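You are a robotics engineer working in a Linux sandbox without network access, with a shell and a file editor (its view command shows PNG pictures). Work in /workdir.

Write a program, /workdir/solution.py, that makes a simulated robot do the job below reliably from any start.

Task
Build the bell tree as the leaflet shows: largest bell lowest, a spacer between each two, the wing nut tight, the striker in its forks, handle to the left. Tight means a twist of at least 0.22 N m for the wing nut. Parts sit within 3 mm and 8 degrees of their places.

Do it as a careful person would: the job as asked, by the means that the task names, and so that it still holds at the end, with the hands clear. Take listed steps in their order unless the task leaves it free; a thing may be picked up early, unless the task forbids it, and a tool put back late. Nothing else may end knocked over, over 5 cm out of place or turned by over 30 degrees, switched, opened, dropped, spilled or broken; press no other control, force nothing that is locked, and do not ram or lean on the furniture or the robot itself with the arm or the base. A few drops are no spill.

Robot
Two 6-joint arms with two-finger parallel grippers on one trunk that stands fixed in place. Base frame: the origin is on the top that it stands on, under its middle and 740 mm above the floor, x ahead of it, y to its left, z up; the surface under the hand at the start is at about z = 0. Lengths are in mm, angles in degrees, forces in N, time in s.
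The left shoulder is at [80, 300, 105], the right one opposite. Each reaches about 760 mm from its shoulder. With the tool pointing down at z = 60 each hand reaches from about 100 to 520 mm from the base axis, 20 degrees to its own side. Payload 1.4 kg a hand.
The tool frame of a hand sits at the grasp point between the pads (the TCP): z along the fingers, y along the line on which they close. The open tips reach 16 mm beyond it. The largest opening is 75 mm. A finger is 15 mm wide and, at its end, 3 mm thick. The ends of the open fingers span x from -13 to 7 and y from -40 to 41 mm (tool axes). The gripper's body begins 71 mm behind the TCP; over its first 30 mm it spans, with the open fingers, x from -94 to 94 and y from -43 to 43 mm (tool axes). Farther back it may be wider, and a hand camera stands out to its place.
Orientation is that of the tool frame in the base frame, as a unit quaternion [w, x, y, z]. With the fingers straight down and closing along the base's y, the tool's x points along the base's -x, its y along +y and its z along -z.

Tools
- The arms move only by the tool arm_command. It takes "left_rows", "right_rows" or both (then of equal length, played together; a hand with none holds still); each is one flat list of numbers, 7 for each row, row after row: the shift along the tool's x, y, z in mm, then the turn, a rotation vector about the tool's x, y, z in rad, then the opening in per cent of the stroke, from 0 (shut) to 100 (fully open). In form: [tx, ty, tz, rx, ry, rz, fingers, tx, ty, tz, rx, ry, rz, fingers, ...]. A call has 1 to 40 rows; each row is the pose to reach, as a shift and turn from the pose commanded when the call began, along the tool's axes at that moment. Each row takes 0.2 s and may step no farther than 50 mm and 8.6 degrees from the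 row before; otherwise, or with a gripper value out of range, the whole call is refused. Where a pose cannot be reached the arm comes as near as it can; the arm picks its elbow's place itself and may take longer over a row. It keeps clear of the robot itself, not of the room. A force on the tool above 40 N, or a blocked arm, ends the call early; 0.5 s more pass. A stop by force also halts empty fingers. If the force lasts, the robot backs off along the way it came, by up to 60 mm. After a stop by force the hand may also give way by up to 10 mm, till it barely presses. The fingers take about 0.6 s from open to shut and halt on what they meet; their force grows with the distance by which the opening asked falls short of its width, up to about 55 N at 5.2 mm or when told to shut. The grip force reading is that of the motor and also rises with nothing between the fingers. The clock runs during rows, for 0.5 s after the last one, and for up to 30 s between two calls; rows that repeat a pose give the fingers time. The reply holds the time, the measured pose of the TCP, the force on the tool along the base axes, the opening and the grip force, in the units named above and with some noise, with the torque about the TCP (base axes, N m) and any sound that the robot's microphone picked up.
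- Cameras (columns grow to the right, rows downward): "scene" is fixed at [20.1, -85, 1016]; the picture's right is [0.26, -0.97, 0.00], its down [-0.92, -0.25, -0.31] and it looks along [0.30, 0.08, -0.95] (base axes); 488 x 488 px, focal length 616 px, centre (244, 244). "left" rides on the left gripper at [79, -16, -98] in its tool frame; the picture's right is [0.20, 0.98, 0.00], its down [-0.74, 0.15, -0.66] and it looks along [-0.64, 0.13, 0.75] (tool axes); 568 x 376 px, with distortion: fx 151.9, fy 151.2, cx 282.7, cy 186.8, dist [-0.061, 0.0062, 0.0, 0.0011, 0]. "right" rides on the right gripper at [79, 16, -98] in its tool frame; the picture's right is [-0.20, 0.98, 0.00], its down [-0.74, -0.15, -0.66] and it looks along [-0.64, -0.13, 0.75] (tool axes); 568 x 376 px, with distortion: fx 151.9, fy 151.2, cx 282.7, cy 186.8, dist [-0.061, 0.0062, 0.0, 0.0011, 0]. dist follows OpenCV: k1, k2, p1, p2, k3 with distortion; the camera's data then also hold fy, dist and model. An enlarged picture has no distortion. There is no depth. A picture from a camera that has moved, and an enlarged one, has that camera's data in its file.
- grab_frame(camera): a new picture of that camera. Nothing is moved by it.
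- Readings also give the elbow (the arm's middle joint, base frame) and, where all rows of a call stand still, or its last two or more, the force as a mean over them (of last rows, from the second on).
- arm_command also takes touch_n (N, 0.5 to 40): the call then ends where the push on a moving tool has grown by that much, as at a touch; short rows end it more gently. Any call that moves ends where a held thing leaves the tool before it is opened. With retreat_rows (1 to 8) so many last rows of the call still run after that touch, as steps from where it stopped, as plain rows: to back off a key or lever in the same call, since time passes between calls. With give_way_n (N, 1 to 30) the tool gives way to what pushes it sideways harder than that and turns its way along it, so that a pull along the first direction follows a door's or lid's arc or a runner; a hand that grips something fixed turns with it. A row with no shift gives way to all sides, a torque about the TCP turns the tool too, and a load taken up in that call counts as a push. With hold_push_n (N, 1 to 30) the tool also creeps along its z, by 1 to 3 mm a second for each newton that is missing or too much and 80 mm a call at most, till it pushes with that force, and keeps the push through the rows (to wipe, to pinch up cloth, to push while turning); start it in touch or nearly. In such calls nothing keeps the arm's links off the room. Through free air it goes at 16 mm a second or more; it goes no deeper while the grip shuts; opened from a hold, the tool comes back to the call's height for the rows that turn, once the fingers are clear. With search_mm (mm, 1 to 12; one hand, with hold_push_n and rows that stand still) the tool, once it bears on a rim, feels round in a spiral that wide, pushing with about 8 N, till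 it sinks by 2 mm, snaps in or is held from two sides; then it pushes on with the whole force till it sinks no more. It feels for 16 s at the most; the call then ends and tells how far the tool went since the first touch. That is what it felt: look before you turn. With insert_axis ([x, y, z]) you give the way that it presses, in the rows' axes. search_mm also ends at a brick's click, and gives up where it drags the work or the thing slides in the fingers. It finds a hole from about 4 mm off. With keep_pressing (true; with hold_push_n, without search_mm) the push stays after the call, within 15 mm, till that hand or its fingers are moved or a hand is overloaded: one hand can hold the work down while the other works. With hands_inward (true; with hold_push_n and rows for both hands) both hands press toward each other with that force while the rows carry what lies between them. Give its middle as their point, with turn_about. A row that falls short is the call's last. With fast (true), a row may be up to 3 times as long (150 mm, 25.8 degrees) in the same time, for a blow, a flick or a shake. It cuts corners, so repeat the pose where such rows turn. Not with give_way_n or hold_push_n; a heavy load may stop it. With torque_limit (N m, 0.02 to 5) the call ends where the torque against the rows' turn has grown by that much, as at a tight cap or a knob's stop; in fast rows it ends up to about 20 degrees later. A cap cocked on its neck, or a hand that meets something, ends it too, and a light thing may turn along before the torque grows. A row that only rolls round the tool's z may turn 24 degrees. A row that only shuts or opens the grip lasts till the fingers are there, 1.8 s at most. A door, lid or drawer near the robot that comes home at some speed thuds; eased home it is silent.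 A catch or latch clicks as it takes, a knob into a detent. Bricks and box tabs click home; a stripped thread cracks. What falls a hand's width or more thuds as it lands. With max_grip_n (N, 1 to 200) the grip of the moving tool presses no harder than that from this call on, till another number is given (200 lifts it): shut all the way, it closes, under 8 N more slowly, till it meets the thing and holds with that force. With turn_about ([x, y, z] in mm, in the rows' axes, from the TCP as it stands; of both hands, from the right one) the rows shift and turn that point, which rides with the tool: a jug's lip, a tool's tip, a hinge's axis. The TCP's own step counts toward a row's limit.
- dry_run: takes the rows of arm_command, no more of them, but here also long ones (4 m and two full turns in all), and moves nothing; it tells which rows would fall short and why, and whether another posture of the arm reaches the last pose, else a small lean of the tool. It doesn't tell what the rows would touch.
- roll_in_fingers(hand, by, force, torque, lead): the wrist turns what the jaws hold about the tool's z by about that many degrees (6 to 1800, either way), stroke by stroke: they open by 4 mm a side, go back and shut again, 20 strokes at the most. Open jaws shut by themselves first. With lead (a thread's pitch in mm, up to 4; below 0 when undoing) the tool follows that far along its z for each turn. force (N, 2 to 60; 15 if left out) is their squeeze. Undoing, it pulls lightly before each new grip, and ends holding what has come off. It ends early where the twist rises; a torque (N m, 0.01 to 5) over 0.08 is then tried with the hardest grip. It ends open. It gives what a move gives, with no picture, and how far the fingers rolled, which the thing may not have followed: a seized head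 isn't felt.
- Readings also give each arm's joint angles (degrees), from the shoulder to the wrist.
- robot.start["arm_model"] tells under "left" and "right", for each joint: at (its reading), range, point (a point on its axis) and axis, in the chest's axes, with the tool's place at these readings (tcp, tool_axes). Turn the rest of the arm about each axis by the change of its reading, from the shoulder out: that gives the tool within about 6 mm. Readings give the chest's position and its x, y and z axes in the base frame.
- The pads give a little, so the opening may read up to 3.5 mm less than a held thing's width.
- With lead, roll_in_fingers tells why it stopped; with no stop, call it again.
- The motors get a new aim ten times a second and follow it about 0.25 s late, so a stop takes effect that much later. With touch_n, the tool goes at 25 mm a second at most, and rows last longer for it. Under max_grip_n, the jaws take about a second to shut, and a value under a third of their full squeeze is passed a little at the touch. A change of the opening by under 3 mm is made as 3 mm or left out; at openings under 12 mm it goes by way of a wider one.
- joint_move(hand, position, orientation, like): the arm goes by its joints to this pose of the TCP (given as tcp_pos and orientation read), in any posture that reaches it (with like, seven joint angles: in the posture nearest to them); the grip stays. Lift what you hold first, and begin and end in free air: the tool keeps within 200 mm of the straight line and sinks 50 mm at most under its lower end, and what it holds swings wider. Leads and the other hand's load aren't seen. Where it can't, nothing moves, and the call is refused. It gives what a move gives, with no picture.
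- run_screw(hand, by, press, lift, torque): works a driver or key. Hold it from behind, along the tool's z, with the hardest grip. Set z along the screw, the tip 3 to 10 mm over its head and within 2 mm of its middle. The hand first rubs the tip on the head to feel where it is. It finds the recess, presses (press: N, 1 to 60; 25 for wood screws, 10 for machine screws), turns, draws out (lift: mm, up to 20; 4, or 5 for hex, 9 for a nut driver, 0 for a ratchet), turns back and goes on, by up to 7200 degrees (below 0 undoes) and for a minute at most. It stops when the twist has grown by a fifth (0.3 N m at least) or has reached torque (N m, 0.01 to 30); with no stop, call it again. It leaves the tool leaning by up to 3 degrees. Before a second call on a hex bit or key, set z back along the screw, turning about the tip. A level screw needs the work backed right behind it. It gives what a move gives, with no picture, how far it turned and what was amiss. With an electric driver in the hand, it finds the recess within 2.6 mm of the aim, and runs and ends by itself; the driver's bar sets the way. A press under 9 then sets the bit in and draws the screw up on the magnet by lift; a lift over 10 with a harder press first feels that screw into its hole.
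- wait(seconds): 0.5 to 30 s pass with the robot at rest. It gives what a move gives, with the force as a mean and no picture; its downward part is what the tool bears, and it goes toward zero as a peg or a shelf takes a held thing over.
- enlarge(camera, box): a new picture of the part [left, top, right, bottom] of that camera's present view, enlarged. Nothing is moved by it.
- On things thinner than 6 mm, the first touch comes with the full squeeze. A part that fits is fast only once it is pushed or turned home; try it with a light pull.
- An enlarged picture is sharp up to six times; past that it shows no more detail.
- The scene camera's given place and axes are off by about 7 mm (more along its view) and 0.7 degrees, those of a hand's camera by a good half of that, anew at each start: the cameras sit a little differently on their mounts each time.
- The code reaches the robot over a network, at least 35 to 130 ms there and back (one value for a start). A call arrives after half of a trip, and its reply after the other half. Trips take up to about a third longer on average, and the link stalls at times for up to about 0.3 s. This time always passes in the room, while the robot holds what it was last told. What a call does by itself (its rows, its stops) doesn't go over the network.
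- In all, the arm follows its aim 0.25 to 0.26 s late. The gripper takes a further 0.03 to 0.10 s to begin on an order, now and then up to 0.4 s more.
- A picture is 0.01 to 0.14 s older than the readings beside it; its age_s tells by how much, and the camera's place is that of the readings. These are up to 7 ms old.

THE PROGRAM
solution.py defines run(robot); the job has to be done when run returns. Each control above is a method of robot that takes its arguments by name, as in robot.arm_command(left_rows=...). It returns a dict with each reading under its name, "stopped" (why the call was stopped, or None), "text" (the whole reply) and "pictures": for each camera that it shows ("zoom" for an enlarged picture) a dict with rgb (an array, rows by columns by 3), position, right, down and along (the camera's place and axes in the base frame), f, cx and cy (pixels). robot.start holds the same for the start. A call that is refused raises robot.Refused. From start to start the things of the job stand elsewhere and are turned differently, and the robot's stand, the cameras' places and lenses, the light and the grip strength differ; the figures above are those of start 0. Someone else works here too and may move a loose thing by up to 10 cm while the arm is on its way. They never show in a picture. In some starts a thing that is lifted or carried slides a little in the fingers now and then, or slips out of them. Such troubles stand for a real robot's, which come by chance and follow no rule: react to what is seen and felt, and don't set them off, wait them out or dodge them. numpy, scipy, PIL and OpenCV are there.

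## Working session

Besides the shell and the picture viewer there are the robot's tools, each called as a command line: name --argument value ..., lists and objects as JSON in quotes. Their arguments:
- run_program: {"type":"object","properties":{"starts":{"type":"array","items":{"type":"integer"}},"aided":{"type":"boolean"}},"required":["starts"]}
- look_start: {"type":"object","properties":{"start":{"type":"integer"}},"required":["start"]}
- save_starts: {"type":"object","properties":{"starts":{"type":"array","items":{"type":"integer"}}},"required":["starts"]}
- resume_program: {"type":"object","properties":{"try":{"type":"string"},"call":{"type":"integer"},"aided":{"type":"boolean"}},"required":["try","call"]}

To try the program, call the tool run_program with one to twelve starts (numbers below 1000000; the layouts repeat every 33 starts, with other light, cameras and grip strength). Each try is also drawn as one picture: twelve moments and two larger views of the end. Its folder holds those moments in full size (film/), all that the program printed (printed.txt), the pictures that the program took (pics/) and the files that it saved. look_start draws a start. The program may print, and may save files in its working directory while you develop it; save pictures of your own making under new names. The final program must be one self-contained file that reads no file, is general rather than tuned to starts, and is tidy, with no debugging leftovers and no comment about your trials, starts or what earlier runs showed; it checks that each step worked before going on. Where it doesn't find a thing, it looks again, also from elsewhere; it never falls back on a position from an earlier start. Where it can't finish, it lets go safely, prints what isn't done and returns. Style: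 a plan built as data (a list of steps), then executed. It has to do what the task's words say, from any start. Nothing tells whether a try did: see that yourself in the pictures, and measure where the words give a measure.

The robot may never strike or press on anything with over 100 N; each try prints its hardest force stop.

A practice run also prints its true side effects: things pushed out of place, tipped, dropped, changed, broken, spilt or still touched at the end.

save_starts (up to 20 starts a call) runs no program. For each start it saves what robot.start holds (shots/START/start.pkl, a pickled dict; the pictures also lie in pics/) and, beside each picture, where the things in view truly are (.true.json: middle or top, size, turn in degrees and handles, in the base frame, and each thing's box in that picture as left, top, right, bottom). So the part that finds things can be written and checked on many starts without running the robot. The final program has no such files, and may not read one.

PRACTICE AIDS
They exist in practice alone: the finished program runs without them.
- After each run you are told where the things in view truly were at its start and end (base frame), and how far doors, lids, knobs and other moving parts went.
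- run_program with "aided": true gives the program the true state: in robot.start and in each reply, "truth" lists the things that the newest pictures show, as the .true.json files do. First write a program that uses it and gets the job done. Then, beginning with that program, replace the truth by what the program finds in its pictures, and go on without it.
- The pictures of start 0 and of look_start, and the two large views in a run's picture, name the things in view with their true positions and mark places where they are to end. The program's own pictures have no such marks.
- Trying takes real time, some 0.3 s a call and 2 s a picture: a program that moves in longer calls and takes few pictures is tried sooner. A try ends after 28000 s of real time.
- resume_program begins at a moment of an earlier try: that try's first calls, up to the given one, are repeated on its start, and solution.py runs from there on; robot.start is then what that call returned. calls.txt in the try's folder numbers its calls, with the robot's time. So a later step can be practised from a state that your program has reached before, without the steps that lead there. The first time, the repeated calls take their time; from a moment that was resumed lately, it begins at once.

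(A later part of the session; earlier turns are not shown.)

View /tmp/m.png

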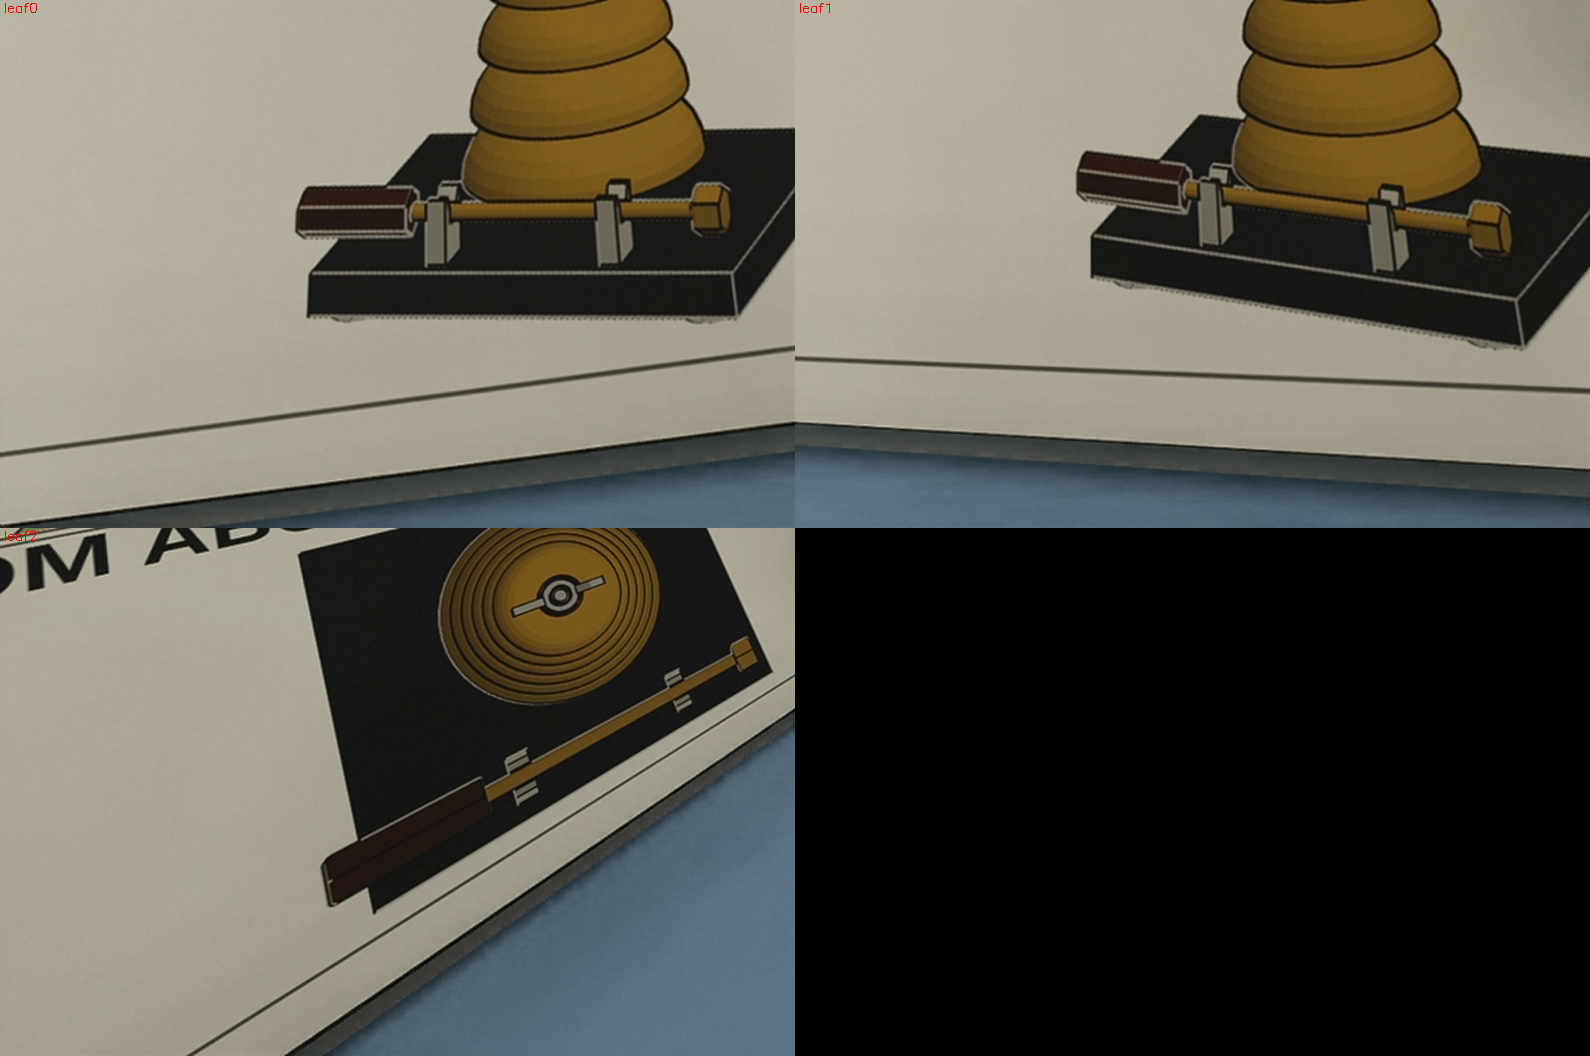

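```bash
cd /workdir && ls && wc -l src/*.py
```

```text
dev
pics
runs
shots
solution.py
src
start0
   113 src/a_geom.py
    52 src/b_kin.py
   130 src/c_shapes.py
   215 src/d_vision.py
   249 src/e_arm.py
   142 src/f_plan.py
   110 src/g_things.py
   157 src/h_find.py
   392 src/i_bench.py
   233 src/j_ways.py
   378 src/k_job.py
    44 src/z_run.py
  2215 total
```

```bash
cd /workdir && cat src/a_geom.py src/b_kin.py src/c_shapes.py
```

```text
import collections
import contextlib
import copy
import itertools

import cv2
import numpy as np
from scipy.optimize import least_squares
from scipy.sparse.csgraph import dijkstra
from scipy.spatial.transform import Rotation

# Lengths are in mm and angles in degrees.

# ---------------------------------------------------------------- geometry

X, Y, Z = np.eye(3)
DOWN = np.diag([-1.0, 1.0, -1.0])


def cos(angle):
    return np.cos(np.radians(angle))


def sin(angle):
    return np.sin(np.radians(angle))


def rot_x(a):
    return np.array([[1, 0, 0], [0, cos(a), -sin(a)], [0, sin(a), cos(a)]])


def rot_y(a):
    return np.array([[cos(a), 0, sin(a)], [0, 1, 0], [-sin(a), 0, cos(a)]])


def rot_z(a):
    return np.array([[cos(a), -sin(a), 0], [sin(a), cos(a), 0], [0, 0, 1]])


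def turn(vector):
    """The rotation matrix of a rotation vector."""
    return cv2.Rodrigues(np.radians(np.asarray(vector, float)))[0]


def turn_of(matrix):
    """The rotation vector of a rotation matrix."""
    return np.degrees(Rotation.from_matrix(matrix).as_rotvec())


def size(vector):
    return float(np.linalg.norm(vector))


def unit(vector):
    return vector / (np.linalg.norm(vector, axis=-1, keepdims=True) + 1e-12)


def angle_between(a, b):
    return float(np.degrees(np.arctan2(size(np.cross(a, b)), np.dot(a, b))))


def swing(a, b):
    """The least rotation that takes the direction a to the direction b."""
    return turn(unit(np.cross(a, b)) * angle_between(a, b))


def bearing(vector):
    return float(np.degrees(np.arctan2(vector[1], vector[0])))


def wrap(angle, period=360.0):
    return (angle + period / 2) % period - period / 2


def aim(heading, lean):
    """The tool's axes with the fingers leaning from straight down towards a heading."""
    return rot_z(heading) @ rot_y(-lean) @ DOWN


class Pose:
    """A rigid placement: pose @ pose chains two, pose(points) carries points."""

    def __init__(self, p=(0, 0, 0), R=None):
        self.p = np.array(p, float)
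        self.R = np.eye(3) if R is None else np.array(R, float)

    def __call__(self, points):
        return np.asarray(points, float) @ self.R.T + self.p

    def __matmul__(self, other):
        return Pose(self(other.p), self.R @ other.R)

    def inverse(self):
        return Pose(-self.R.T @ self.p, self.R.T)

    def shifted(self, by):
        return Pose(self.p + by, self.R)

    def turned(self, R, about):
        return Pose(R @ (self.p - about) + about, R @ self.R)

    def towards(self, other, share):
        return Pose(self.p + (other.p - self.p) * share, turn(turn_of(other.R @ self.R.T) * share) @ self.R)

    @property
    def yaw(self):
        return bearing(self.R[:, 0])

    @property
    def tilt(self):
        return angle_between(self.R[:, 2], Z)


# ---------------------------------------------------------------- the arms' kinematics

SIDE = {'left': 1.0, 'right': -1.0}
JOINT_LOW = np.array([-148.0, -88.0, 28.0, -88.0, 2.0, -118.0])
JOINT_HIGH = np.array([173.0, 118.0, 175.0, 88.0, 178.0, 118.0])
UPPER_ARM, FOREARM, WRIST_DROP = 264.0, np.array([245.0, 0.0, 60.0]), 74.0
WRIST_IN_TOOL = np.array([-44.0, 0.0, -166.3])
TIP = np.array([0.0, 0.0, 16.0])


def arm_base(hand):
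    return np.array([60.0, 300.0 * SIDE[hand], 105.0])


def arm_chain(hand, q):
    """The shoulder, the elbow, the wrist's first joint and the wrist's middle, and the tool's pose."""
    s = SIDE[hand]
    R = rot_z(-s * q[0])
    points = [arm_base(hand) + R @ (20 * X)]
    for angle, link in ((q[1], UPPER_ARM * Z), (q[2] - 90, FOREARM), (q[3] - 90, -WRIST_DROP * Z)):
        R = R @ rot_y(angle)
        points.append(points[-1] + R @ link)
    R = R @ rot_x(s * (q[4] - 90)) @ rot_z(s * q[5]) @ DOWN
    return points, Pose(points[-1] - R @ WRIST_IN_TOOL, R)


def tool_pose(hand, q):
    return arm_chain(hand, q)[1]


def joints_for(hand, pose):
    """The joint angles that give a tool pose, or None where it lies too far off."""
    s = SIDE[hand]
    wrist = pose(WRIST_IN_TOOL) - arm_base(hand)
    heading = bearing(wrist)
    M = rot_z(-heading) @ pose.R @ DOWN
    pitch, roll = bearing([M[2, 2], M[0, 2]]), bearing([M[1, 1], M[1, 0]])
    sideways = -np.degrees(np.arcsin(np.clip(M[1, 2], -1, 1)))
    reach = np.array([size(wrist[:2]) - 20 + WRIST_DROP * sin(pitch), wrist[2] + WRIST_DROP * cos(pitch)])
    bend = (UPPER_ARM ** 2 + size(reach) ** 2 - size(FOREARM) ** 2) / (2 * UPPER_ARM * size(reach))
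    if abs(bend) > 1:
        return None
    shoulder = 90 - bearing(reach) - np.degrees(np.arccos(bend))
    forearm = bearing(FOREARM[::2]) - bearing(reach - UPPER_ARM * np.array([sin(shoulder), cos(shoulder)]))
    return np.array([-s * heading, shoulder, forearm - shoulder + 90, pitch - forearm + 90, 90 + s * sideways, s * roll])


def joint_room(q):
    """How far the joints are from their nearest end."""
    return -99.0 if q is None else float(min((q - JOINT_LOW).min(), (JOINT_HIGH - q).min()))


# ---------------------------------------------------------------- the parts' shapes

class Piece:
    """A convex piece of a part, with the kind of edge that its outline makes in a picture.

    A piece hides the outlines of the other pieces of its layer and of the layers below.
    A flat piece shows only from the side that it faces.
    """

    def __init__(self, points, edge, layer=0, weight=1.0, facing=None):
        self.points = np.asarray(points, float)
        self.edge, self.layer, self.weight, self.facing = edge, layer, weight, facing


def lathe(profile, count=48, centre=(0, 0, 0)):
    """Points on the rings (radius, height) of a round body."""
    a = np.arange(count) * 360.0 / count
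    return np.vstack([np.c_[r * cos(a), r * sin(a), np.full(count, z)] for r, z in profile]) + centre


def block(xs, ys, zs):
    return np.array(list(itertools.product(xs, ys, zs)), float)


def chamfered(radius, low, high, by):
    return [(radius - by, low), (radius, low + by), (radius, high - by), (radius - by, high)]


def mouth(radius, height, edge, facing=Z):
    return Piece(lathe([(radius, height)]), edge, layer=1, facing=facing)


BELL_WIDTHS = (96, 88, 80, 72, 64, 56)
BOSS_HEIGHT, BOSS_RADIUS, BELL_BORE_LENGTH, BORE_RADIUS = 9.0, 10.0, 11.0, 4.5
SPACER_HEIGHT, SPACER_RADIUS = 10.0, 9.5
HUB_HEIGHT, HUB_RADIUS = 10.9, 8.5
PLATE = np.array([85.0, 68.5, 14.0])
ROD = np.array([0.0, 13.5, 0.0])
ROD_TOP, THREAD_FOOT, SLEEVE_TOP, PITCH = 178.0, 166.0, 50.0, 1.25
FORK_X, FORK_Y, FORK_FLOOR, FORK_TOP = 35.0, -52.5, 24.0, 36.0


def bell_height(width):
    return 11.0 + width / 4


def bell_shape(width):
    """A bell, with the origin at the middle of its rim."""
    top, t = bell_height(width), np.linspace(0, 85, 18)
    dome = np.c_[width / 2 * cos(t) ** 0.57, (top - BOSS_HEIGHT) * sin(t) ** 1.25]
    return [Piece(lathe(dome, 72), 'gold'),
            Piece(lathe(chamfered(BOSS_RADIUS, top - BOSS_HEIGHT - 1, top, 0.8)), 'gold'),
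            mouth(BORE_RADIUS, top, 'dark')]


def spacer_shape():
    return [Piece(lathe(chamfered(SPACER_RADIUS, 0, SPACER_HEIGHT, 0.7)), 'red')]


def nut_shape():
    """The wing nut, with the origin under the middle of its hub and the wings along x."""
    wing = np.array([(7, 0.9), (14.2, 4.2), (21, 13.3), (21, 20), (20, 21), (14.2, 21), (7, 10.8)])
    wings = [np.array([(side * x, y, z) for x, z in wing for y in (-1.85, 1.85)]) for side in (1, -1)]
    hub = lathe(chamfered(HUB_RADIUS, 0, HUB_HEIGHT, 0.6))
    return [Piece(points, 'any') for points in (hub, *wings)] + [mouth(4.4, HUB_HEIGHT, 'any'), mouth(4.2, 0, 'any', -Z)]


def striker_shape():
    """The striker, with the origin at the middle of its axis, x towards its head and a flat side down."""
    def bar(profile, count):
        return lathe(profile, count)[:, [2, 0, 1]]
    return [Piece(bar(chamfered(8.4, -87.5, -40, 1.5), 6), 'any'),
            Piece(bar(chamfered(8.25, 75.8, 87.5, 1.3), 6), 'gold'),
            Piece(bar([(2.55, -41), (2.55, 76)], 16), 'gold')]


def plate_points():
    ball = unit(block(*[(-1, 0, 1)] * 3)) * 1.5
    x, y, z = PLATE - 1.5
    return (block((-x, x), (-y, y), (1.5, z))[:, None] + ball).reshape(-1, 3)


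def fork_pieces():
    pieces = []
    for x in (-FORK_X, FORK_X):
        xs = (x - 4, x + 4)
        pieces.append(block(xs, (FORK_Y - 9, FORK_Y + 9), (PLATE[2], FORK_FLOOR)))
        for s in (-1, 1):
            pieces.append(np.vstack([block(xs, (FORK_Y + 4 * s, FORK_Y + 9 * s), (FORK_FLOOR - 1, FORK_TOP - 4)),
                                     block(xs, (FORK_Y + 7 * s, FORK_Y + 9 * s), (FORK_TOP,))]))
    return [Piece(points, 'bright', layer=1, weight=0.5) for points in pieces]


def rod_piece(low):
    return Piece(lathe([(4, low), (4, ROD_TOP - 1.3), (2.7, ROD_TOP)], 48, ROD), 'any', layer=20)


def stand_shape(covered=SLEEVE_TOP):
    return [Piece(plate_points(), 'dark'), *fork_pieces(),
            Piece(lathe([(18, 18)], 72, ROD), 'bright', layer=1),
            Piece(lathe([(9, 18), (9, SLEEVE_TOP)], 48, ROD), 'any', layer=2, weight=0.5),
            rod_piece(covered)]


# ---------------------------------------------------------------- the gripper's shape

def finger_section(opening, side, z, thickness=None):
    """The corners of a cut through a finger, in the tool's frame."""
    back, face = 16.0 - z, opening / 2 + 0.2
    return block((5.0, -6.1 - 0.89 * back), (side * face, side * (face + (thickness or 2.75 + 0.18 * back))), (z,))


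def finger_tips(opening):
    pieces = []
    for side in (1, -1):
        cuts = [finger_section(opening, side, z) for z in (16, -3, -1, -30)]
        pieces += [Piece(np.vstack(cuts[:2]), 'dark'), Piece(np.vstack(cuts[2:]), None)]
    return pieces


def gripper_bodies(opening):
    """Convex bodies that together cover the gripper as its own camera sees it."""
    bodies = [block((-92, 8), (-64, 64), (-69, -105)), lathe([(34, -100), (34, -200)], 16, (-44, 0, 0))]
    for side in (1, -1):
        knee = finger_section(opening, side, -7)
        bodies.append(np.vstack([finger_section(opening, side, 16), knee]))
        bodies.append(np.vstack([knee, finger_section(opening, side, -55, 28), finger_section(opening, side, -72, 27)]))
    return bodies
```

```bash
cd /workdir && cat src/d_vision.py src/e_arm.py
```

```text
# ---------------------------------------------------------------- pictures

MIXES = {'gold': (0.5, 0.5, -1.0), 'red': (1.0, -1.0, 0.0), 'bright': (0.33, 0.33, 0.33), 'dark': (-0.33, -0.33, -0.33)}


class View:
    """A picture without distortion and the pose of its camera."""

    def __init__(self, picture, pose=None):
        self.rgb = np.asarray(picture['rgb'], np.float32)
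        self.pose = pose or camera_pose(picture)
        self.f = float(picture['f'])
        self.centre = np.array([picture['cx'], picture['cy']], float) - 0.5
        self.shape = self.rgb.shape[:2]
        self.hidden = np.zeros(self.shape, np.uint8)
        self.maps = {}

    def depth(self, points):
        return (np.asarray(points, float) - self.pose.p) @ self.pose.R[:, 2]

    def project(self, points):
        v = (np.asarray(points, float) - self.pose.p) @ self.pose.R
        return v[..., :2] / np.maximum(v[..., 2:], 5.0) * self.f + self.centre

    def rays(self, pixels):
        v = (np.asarray(pixels, float) - self.centre) / self.f
        return unit(np.concatenate([v, np.ones_like(v[..., :1])], -1) @ self.pose.R.T)

    def within(self, pixels, border=2):
        pixels = np.asarray(pixels)
        return ((pixels >= border) & (pixels <= np.array(self.shape[::-1]) - 1 - border)).all(-1)

    def outline(self, points):
        pixels = np.clip(self.project(points), -2e4, 2e4).astype(np.float32)
        return cv2.convexHull(pixels)[:, 0]

    def mask(self, points):
        mask = np.zeros(self.shape, np.uint8)
        if self.depth(points).max() > 5:
            cv2.fillConvexPoly(mask, np.round(self.outline(points) * 8).astype(np.int32), 1, shift=3)
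        return mask

    def hide(self, points, margin=2):
        """Leave out of all fits what a convex body covers."""
        disc = cv2.getStructuringElement(cv2.MORPH_ELLIPSE, (2 * margin + 1,) * 2)
        self.hidden |= cv2.dilate(self.mask(points), disc)

    def shown(self, pixels):
        u = np.clip(np.round(pixels).astype(int), 0, np.array(self.shape[::-1]) - 1)
        return self.within(pixels) & (self.hidden[u[..., 1], u[..., 0]] == 0)

    def edge_map(self, edge):
        """A picture that falls by about 1 across an outline of that kind, from inside to outside."""
        if edge not in self.maps:
            level = cv2.blur(self.rgb.mean(2), (61, 61)) + 30
            image = self.rgb / level[..., None] * 2.2 if edge == 'any' else self.rgb @ np.float32(MIXES[edge]) / level * 1.5
            self.maps[edge] = cv2.GaussianBlur(image, (0, 0), 0.7)
        return self.maps[edge]

    def grain(self, edge):
        if (edge, 'grain') not in self.maps:
            steps = np.atleast_3d(np.diff(self.edge_map(edge)[::4], axis=1))
            self.maps[edge, 'grain'] = float(np.median(np.linalg.norm(steps, axis=2)))
        return self.maps[edge, 'grain']

    def shrunk(self, factor):
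        """The same view with its pixels larger by a factor."""
        (cx, cy), scale = (self.centre + 0.5) / factor, {'dsize': None, 'fx': 1 / factor, 'fy': 1 / factor}
        view = View({'rgb': cv2.resize(self.rgb, interpolation=cv2.INTER_AREA, **scale),
                     'f': self.f / factor, 'cx': cx, 'cy': cy}, self.pose)
        view.hidden = cv2.resize(self.hidden, interpolation=cv2.INTER_NEAREST, **scale)
        return view

    def slopes(self, edge, blur):
        if (edge, blur) not in self.maps:
            image = cv2.GaussianBlur(self.edge_map(edge), (0, 0), blur) * blur * 0.3
            self.maps[edge, blur] = cv2.Sobel(image, -1, 1, 0), cv2.Sobel(image, -1, 0, 1)
        return self.maps[edge, blur]


def camera_pose(picture):
    axes = np.column_stack([picture['right'], picture['down'], picture['along']])
    return Pose(picture['position'], Rotation.from_matrix(axes).as_matrix())


def sample(image, pixels):
    pixels = np.asarray(pixels, np.float32)
    return cv2.remap(image, pixels[..., 0], pixels[..., 1], cv2.INTER_LINEAR, borderMode=cv2.BORDER_REPLICATE)


def inside_by(hull, pixels):
    """How far pixels lie inside a convex outline."""
    along = np.roll(hull, -1, 0) - hull
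    keep = np.linalg.norm(along, axis=1) > 1e-3
    inward = unit(along[keep])[:, ::-1] * [-1, 1]
    return (pixels @ inward.T - (hull[keep] * inward).sum(1)).min(1, initial=1e6)


def trace(view, pieces, pose, spacing=5.0):
    """Points along the visible outline of each piece: (piece, points in the part's frame, pixels, normals)."""
    outlines = []
    for piece in pieces:
        world = pose(piece.points)
        facing = piece.facing is None or unit(view.pose.p - world.mean(0)) @ pose.R @ piece.facing > 0.2
        if facing and view.depth(world).min() > 10:
            pixels = view.project(world)
            order = cv2.convexHull(pixels.astype(np.float32), returnPoints=False)[:, 0]
            if len(order) > 2:
                outlines.append((piece, order, pixels[order], view.depth(world[order])))
    traced = []
    for piece, order, hull, depth in outlines:
        if not piece.edge:
            continue
        along = np.roll(hull, -1, 0) - hull
        length = np.linalg.norm(along, axis=1) + 1e-9
        ends = np.cumsum(length)
        count = int(np.clip(ends[-1] / spacing, 12, 400))
        at = (np.arange(count) + 0.5) * ends[-1] / count
        i = np.searchsorted(ends, at)
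        j = (i + 1) % len(order)
        share = 1 - (ends[i] - at) / length[i]
        pixels = hull[i] + along[i] * share[:, None]
        share = (share * depth[i] / (share * depth[i] + (1 - share) * depth[j]))[:, None]
        points = piece.points[order[i]] * (1 - share) + piece.points[order[j]] * share
        normals = unit(along[i])[:, ::-1] * [1, -1]
        keep = view.shown(pixels)
        for other, _, cover, _ in outlines:
            if other is not piece and other.layer >= piece.layer:
                keep &= inside_by(cover, pixels) < -1.5
        if keep.any():
            traced.append((piece, points[keep], pixels[keep], normals[keep]))
    return traced


def edge_offsets(view, edge, pixels, normals, reach):
    """How far along each normal the edge lies, and how strong it is."""
    steps = np.arange(-reach - 1, reach + 1.01, 0.5)
    lines = pixels[:, None] + steps[None, :, None] * normals[:, None]
    across = normals[:, None, ::-1] * [1, -1]
    image = view.edge_map(edge)
    profile = sum(sample(image, lines + across * k) for k in (-1.5, 0, 1.5)) / 3
    fall = profile[:, :-2] - profile[:, 2:]
    fall = np.linalg.norm(fall, axis=2) if edge == 'any' else fall
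    steps = steps[1:-1]
    peak = (fall[:, 1:-1] >= fall[:, :-2]) & (fall[:, 1:-1] > fall[:, 2:])
    merit = peak * np.sqrt(np.maximum(fall[:, 1:-1], 0)) * np.exp(-0.7 * (steps[1:-1] / reach) ** 2)
    i, k = np.arange(len(pixels)), merit.argmax(1) + 1
    a, b, c = fall[i, k - 1], fall[i, k], fall[i, k + 1]
    offsets = steps[k] + np.clip(0.25 * (a - c) / np.minimum(a - 2 * b + c, -1e-6), -0.3, 0.3)
    return offsets, np.where(merit.max(1) > 0, b - 2 * view.grain(edge), 0.0)


class Fit:
    """A part's pose as fitted to pictures, with the share of its outline that was found."""

    def __init__(self, pose, support, count, shares):
        self.pose, self.support, self.count, self.shares = pose, support, count, shares


def fit_outline(views, pieces, start, slack, prior=None, anchor=(0, 0, 0), reaches=(10, 6, 4, 2.5, 2, 2)):
    """Move a part until its outline lies on the edges in the pictures.

    slack: how far the anchor (x, y, z) and the turn (about x, y, z) may be from the prior pose.
    """
    prior, pose, firm = prior or start, start, 1 / np.asarray(slack, float) ** 2
    shares = {}
    for reach in reaches:
        pivot, rows, misses, weights, shares = pose(anchor), [], [], [], {}
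        for view in views:
            for piece, points, pixels, normals in trace(view, pieces, pose):
                offsets, strength = edge_offsets(view, piece.edge, pixels, normals, reach)
                world = pose(points)
                local = (world - view.pose.p) @ view.pose.R
                slope = np.c_[normals, -(normals * local[:, :2]).sum(1) / local[:, 2]] * view.f / local[:, 2:]
                slope = slope @ view.pose.R.T
                rows.append(np.c_[slope, np.radians(np.cross(world - pivot, slope))])
                misses.append(offsets)
                weights.append(np.clip((strength - 0.02) / 0.06, 0, 1) * piece.weight)
                shares.setdefault(piece, []).extend((strength > 0.03) & (np.abs(offsets) < 1.2))
        if not rows:
            break
        rows, misses, weights = np.vstack(rows), np.concatenate(misses), np.concatenate(weights)
        away = np.r_[pivot - prior(anchor), turn_of(pose.R @ prior.R.T)]
        step = np.zeros(6)
        for scale in (1.0, 0.5, 0.3, 0.25):
            w = weights / (1 + ((misses - rows @ step) / (scale * reach)) ** 2) ** 2 / (0.45 * reach) ** 2
            normal = rows.T @ (rows * w[:, None]) + np.diag(firm)
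            step = np.linalg.solve(normal, rows.T @ (w * misses) - firm * away)
        pose = pose.turned(turn(step[3:]), pivot).shifted(step[:3])
    found = np.concatenate([[]] + list(shares.values()))
    return Fit(pose, found.mean() if len(found) else 0.0, int(found.sum()),
               {piece: float(np.mean(hits)) for piece, hits in shares.items()})


def slide_outline(view, pieces, pose, reach):
    """Swing a part about the camera, by up to reach pixels, to where its outline meets the most edge."""
    reach = int(np.clip(reach, 6, 110))
    step = 2 + reach // 30
    blur = step + 0.5
    shifts = block(range(-reach, reach + 1, step), range(-reach, reach + 1, step), [0])[:, :2]
    merit, middle = np.zeros(len(shifts)), []
    for piece, _, pixels, normals in trace(view, pieces, pose, spacing=8.0):
        at = shifts[:, None] + pixels
        du, dv = (np.atleast_3d(sample(image, at)) for image in view.slopes(piece.edge, blur))
        rise, cross = (du * n[:, :1] + dv * n[:, 1:] for n in (normals, normals[:, ::-1] * [1, -1]))
        fall = np.linalg.norm(rise, axis=2) if piece.edge == 'any' else -rise[..., 0]
        merit += (np.clip(fall - np.linalg.norm(cross, axis=2), 0, 0.5) * view.shown(at)).sum(1) * piece.weight
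        middle.append(pixels)
    if not middle:
        return pose
    middle = np.vstack(middle).mean(0)
    best = shifts[np.argmax(merit * (1 - 0.15 * (shifts ** 2).sum(1) / reach ** 2))]
    return pose.turned(swing(view.rays(middle), view.rays(middle + best)), view.pose.p)


# ---------------------------------------------------------------- one arm: readings, moves and its camera

STROKE = 75.0
PLAY = np.array([0.4, 0.8, 0.9, 0.8, 0.6, 0.65])
ERROR_SIZES = np.array([2, 2, 2, 3, 3, 3, 20, 20, 20, 1, 1, 2, 1.5, 2.5])


class Trouble(Exception):
    """A step did not come off."""


def numbers(values):
    return [float(v) for v in np.ravel(values)]


def true_pose(hand, q, errors):
    """Where the fingers are at some readings, given the errors of the joints, the arm's foot and the gripper."""
    return Pose(errors[6:9], turn([*errors[9:11], 0])) @ tool_pose(hand, q + errors[:6]) @ Pose(errors[11:])


def pose_gap(a, b):
    """One length for how far two poses are apart, a degree counting as a millimetre."""
    return size(np.r_[a(TIP) - b(TIP), turn_of(a.R @ b.R.T)])


class Friction:
    """How far each joint rests from its command: a sag, and a play against the way it last moved."""

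    def __init__(self):
        self.state = np.c_[np.zeros(6), PLAY]
        self.spread = np.tile(np.diag([0.3, 0.15]) ** 2, (6, 1, 1))

    def lag(self, way):
        return self.state[:, 0] - way * self.state[:, 1]

    def doubt(self, sag):
        self.spread[:, 0, 0] += sag ** 2

    def learn(self, lag, way, moved):
        self.spread += np.diag([0.08, 0.02]) ** 2
        surprise = np.clip(lag - self.lag(way), -1.0, 1.0)
        for joint in np.flatnonzero(moved):
            h = np.array([1.0, -way[joint]])
            gain = self.spread[joint] @ h / (h @ self.spread[joint] @ h + 0.16 ** 2)
            self.state[joint] += gain * surprise[joint]
            self.spread[joint] -= np.outer(gain, h @ self.spread[joint])
        self.state[:, 1] = np.clip(self.state[:, 1], 0.3 * PLAY, 2 * PLAY)


class Arm:
    def __init__(self, robot, hand):
        self.robot, self.hand = robot, hand
        self.errors = np.zeros(len(ERROR_SIZES))
        self.friction = Friction()
        self.way = np.zeros(6)
        self.sent = None
        self.part = self.held = self.grasp = None
        self.calibrated = False
        self.read(robot.start)
        self.asked_opening = STROKE
        self.lens = robot.start['pictures'][hand]
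        self.mount = Pose([79.0, -16.0 * SIDE[hand], -97.7], self.reading.R.T @ camera_pose(self.lens).R)

    def read(self, reply):
        self.reply = reply
        w, x, y, z = reply[self.hand + '_orientation']
        self.reading = Pose(reply[self.hand + '_tcp_pos'], Rotation.from_quat([x, y, z, w]).as_matrix())
        coarse, fine = np.delete(reply[self.hand + '_joint angles'], 2), joints_for(self.hand, self.reading)
        self.q = fine if fine is not None and np.abs(fine - coarse).max() < 1.5 else coarse
        self.opening = reply[self.hand + '_opening']

    @property
    def pose(self):
        return self.place(self.q)

    def place(self, q):
        return true_pose(self.hand, q, self.errors)

    def solve(self, pose):
        """The readings at which the fingers have this pose, or None."""
        foot = Pose(self.errors[6:9], turn([*self.errors[9:11], 0]))
        q = joints_for(self.hand, foot.inverse() @ pose @ Pose(-self.errors[11:]))
        return None if q is None else q - self.errors[:6]

    def line(self, start, end, step=10.0):
        """The joint path of a straight move, or None where it leaves the arm's reach."""
        count = int(np.ceil(max(size(end.p - start.p) / step, size(turn_of(end.R @ start.R.T)) / 6, 1)))
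        path = [self.solve(start.towards(end, k / count)) for k in range(1, count + 1)]
        return path if min(map(joint_room, path)) > 0.5 else None

    def rows(self, commands):
        back = tool_pose(self.hand, self.sent).inverse()
        steps = [back @ tool_pose(self.hand, q) for q in commands]
        fingers = np.clip(self.asked_opening / STROKE * 100, 0, 100)
        return numbers([[*step.p, *np.radians(turn_of(step.R)), fingers] for step in steps])

    def take_over(self):
        """Command the place where the arm stands, so that the rows have a known start."""
        self.sent, self.way = np.clip(self.q, JOINT_LOW, JOINT_HIGH), np.zeros(6)
        pose = tool_pose(self.hand, self.sent)
        x, y, z, w = Rotation.from_matrix(pose.R).as_quat()
        self.read(self.robot.joint_move(hand=self.hand, position=numbers(pose.p), orientation=numbers([w, x, y, z]),
                                        like=numbers(np.insert(self.sent, 2, 0))))

    def divide(self, start, end, pace):
        """Even steps between two joint commands, each short enough for a row."""
        for count in itertools.count(int(np.abs(end - start).max() // 8) + 1):
            steps = np.linspace(start, end, count + 1)
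            poses = [tool_pose(self.hand, q) for q in steps]
            if all(size(a.p - b.p) <= pace and size(turn_of(a.R @ b.R.T)) <= 7.5 for a, b in zip(poses, poses[1:])):
                return list(steps[1:])

    def send(self, commands, pace=45.0, hold=1, **options):
        """Play joint commands as rows of at most pace mm."""
        if self.sent is None:
            self.take_over()
        rows = [self.sent]
        for q in commands:
            rows += self.divide(rows[-1], np.clip(q, JOINT_LOW - 1.5, JOINT_HIGH + 1.5), pace)
        rows = rows[1:] + rows[-1:] * hold
        while rows:
            turns = np.reshape(self.rows(rows[:40]), (-1, 7))[:, 3:6]
            count = 1
            while count < len(turns) and size(turns[count] - turns[count - 1]) < np.radians(8.5):
                count += 1
            self.read(self.robot.arm_command(**{self.hand + '_rows': self.rows(rows[:count])}, **options))
            self.sent, rows = rows[count - 1], rows[count:]
            if self.reply['stopped']:
                self.sent = None
                return False
        return True

    def follow(self, path, pace=45.0, hold=1, free=True, **options):
        """Go through joint readings; each command leads its joint by what the friction holds it back."""
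        if self.sent is None:
            self.take_over()
        begin, turning, commands = self.q, self.q.copy(), [self.sent]
        for q in path:
            moves = (np.abs(q - turning) > 0.12) | ((q - turning) * self.way > 0)
            way = np.where(moves, np.sign(q - turning), self.way)
            lag = self.friction.lag(way)
            if len(commands) == 1:
                commands.append(np.where(way != self.way, begin - self.friction.lag(0.8 * way), self.sent))
            turning, self.way = np.where(moves, q, turning), way
            commands.append(np.where(moves, q - lag, commands[-1]))
        done = self.send(commands[1:], pace, hold, **options)
        if done and free:
            self.friction.doubt(np.abs(self.q - begin).max() / 200)
            self.friction.learn(self.q - self.sent, self.way, (self.q - begin) * self.way > 0.4)
        return done

    def settle(self, goal, within=1.2, tries=6):
        """Nudge the joints till the fingers are at a pose; tells how far they are still off."""
        aim_q = self.solve(goal)
        for _ in range(tries if joint_room(aim_q) > -1 else 0):
            gap = pose_gap(self.pose, goal)
            if gap < within or self.sent is None:
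                break
            miss = aim_q - self.q
            effect = np.array([pose_gap(self.place(self.q + step), self.pose) for step in np.diag(miss)])
            moves = effect > 0.3 * min(gap, 2 * within)
            way = np.where(moves, np.sign(miss), self.way)
            slack = self.friction.lag(way) - (self.q - self.sent)
            change = np.where(way != self.way, 0.8 * miss - 0.8 * slack, miss + 0.04 * way)
            self.way, begin = way, self.q
            if self.send([self.sent + np.clip(change, -3, 3) * moves], hold=1):
                self.friction.learn(self.q - self.sent, way, (self.q - begin) * way > 0.2)
        return pose_gap(self.pose, goal)

    def go(self, goal, pace=30.0, within=None, **options):
        """Move the fingers along a straight line."""
        path = self.line(self.pose, goal, min(pace, 20.0))
        if path is None:
            raise Trouble(f'the {self.hand} arm cannot go straight on')
        done = self.follow(path, max(pace, 20.0), **options)
        if done and within:
            self.settle(goal, within)
        return done

    def grip(self, opening, **options):
        if self.sent is None:
            self.take_over()
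        self.asked_opening = opening
        self.send([self.sent], hold=2, **options)
        return self.opening

    def relax(self):
        """Stop pressing on what the hand touches."""
        self.way = np.zeros(6)
        self.send([self.q - self.friction.lag(self.way)])

    def twist(self):
        """The torque with which something resists a clockwise turn of the hand, seen from above."""
        return self.reply[self.hand + '_moment'][2]

    def holds(self):
        return self.grasp.width / 2 - 1 < self.opening < self.grasp.width + 4

    def load(self):
        return self.part.at(self.pose @ self.held)

    def rest(self, seconds=0.5):
        self.read(self.robot.wait(seconds=seconds))

    def camera(self):
        return self.pose @ self.mount

    def look(self, points, margin=1.15):
        """An enlarged picture that takes in some points."""
        local = self.camera().inverse()(np.atleast_2d(points))
        flat = np.clip(local[:, :2] / np.maximum(local[:, 2:], 10.0), -2.2, 2.2)
        r2 = np.minimum((flat ** 2).sum(1, keepdims=True), 5.0)
        k1, k2 = self.lens['dist'][:2]
        pixels = flat * (1 + k1 * r2 + k2 * r2 ** 2) * self.lens['f'] + [self.lens['cx'], self.lens['cy']]
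        return self.picture(box_around(pixels, self.lens['rgb'].shape, margin))

    def picture(self, box=None):
        box = box or [0, 0, *self.lens['rgb'].shape[1::-1]]
        return View(self.robot.enlarge(camera=self.hand, box=box)['pictures']['zoom'], self.camera())

    def sight(self, opening):
        """A test for which points, given in the tool's frame, the camera shows past the gripper."""
        view = View({'rgb': np.zeros((200, 300, 3)), 'f': 95, 'cx': 150, 'cy': 100}, self.mount)
        for body in gripper_bodies(opening):
            view.hide(body, 3)
        return lambda points: view.shown(view.project(points)) & (view.depth(points) > 40)

    def find_fingertips(self):
        """Set the camera's place on the hand right by where it sees the open fingertips."""
        pieces = finger_tips(self.opening)
        view = self.look(self.pose([(0, y, z) for y in (-50, 50) for z in (22, -8)]))
        view.pose = self.mount
        fits = []
        for nearer in (0, 8, -8):
            start = slide_outline(view, pieces, Pose(-nearer * self.mount.R[:, 2]), 40)
            fits.append(fit_outline([view], pieces, start, [9, 9, 9, 0.02, 0.02, 0.02], reaches=(12, 8, 5, 3, 2, 2)))
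        best = max(fits, key=lambda fit: fit.count)
        if best.support > 0.8:
            self.mount = self.mount.shifted(-best.pose.p)
        return best.support > 0.8


def box_around(pixels, shape, margin):
    """A box with the picture's proportions, enlarged six times at most."""
    whole = np.array(shape[1::-1], float)
    low, high = np.clip(pixels.min(0), 0, whole), np.clip(pixels.max(0), 0, whole)
    half = whole / 2 * np.clip(((high - low) / whole).max() * margin, 1 / 6, 1)
    middle = np.clip((low + high) / 2, half, whole - half)
    return [int(round(v)) for v in np.r_[middle - half, middle + half]]
```

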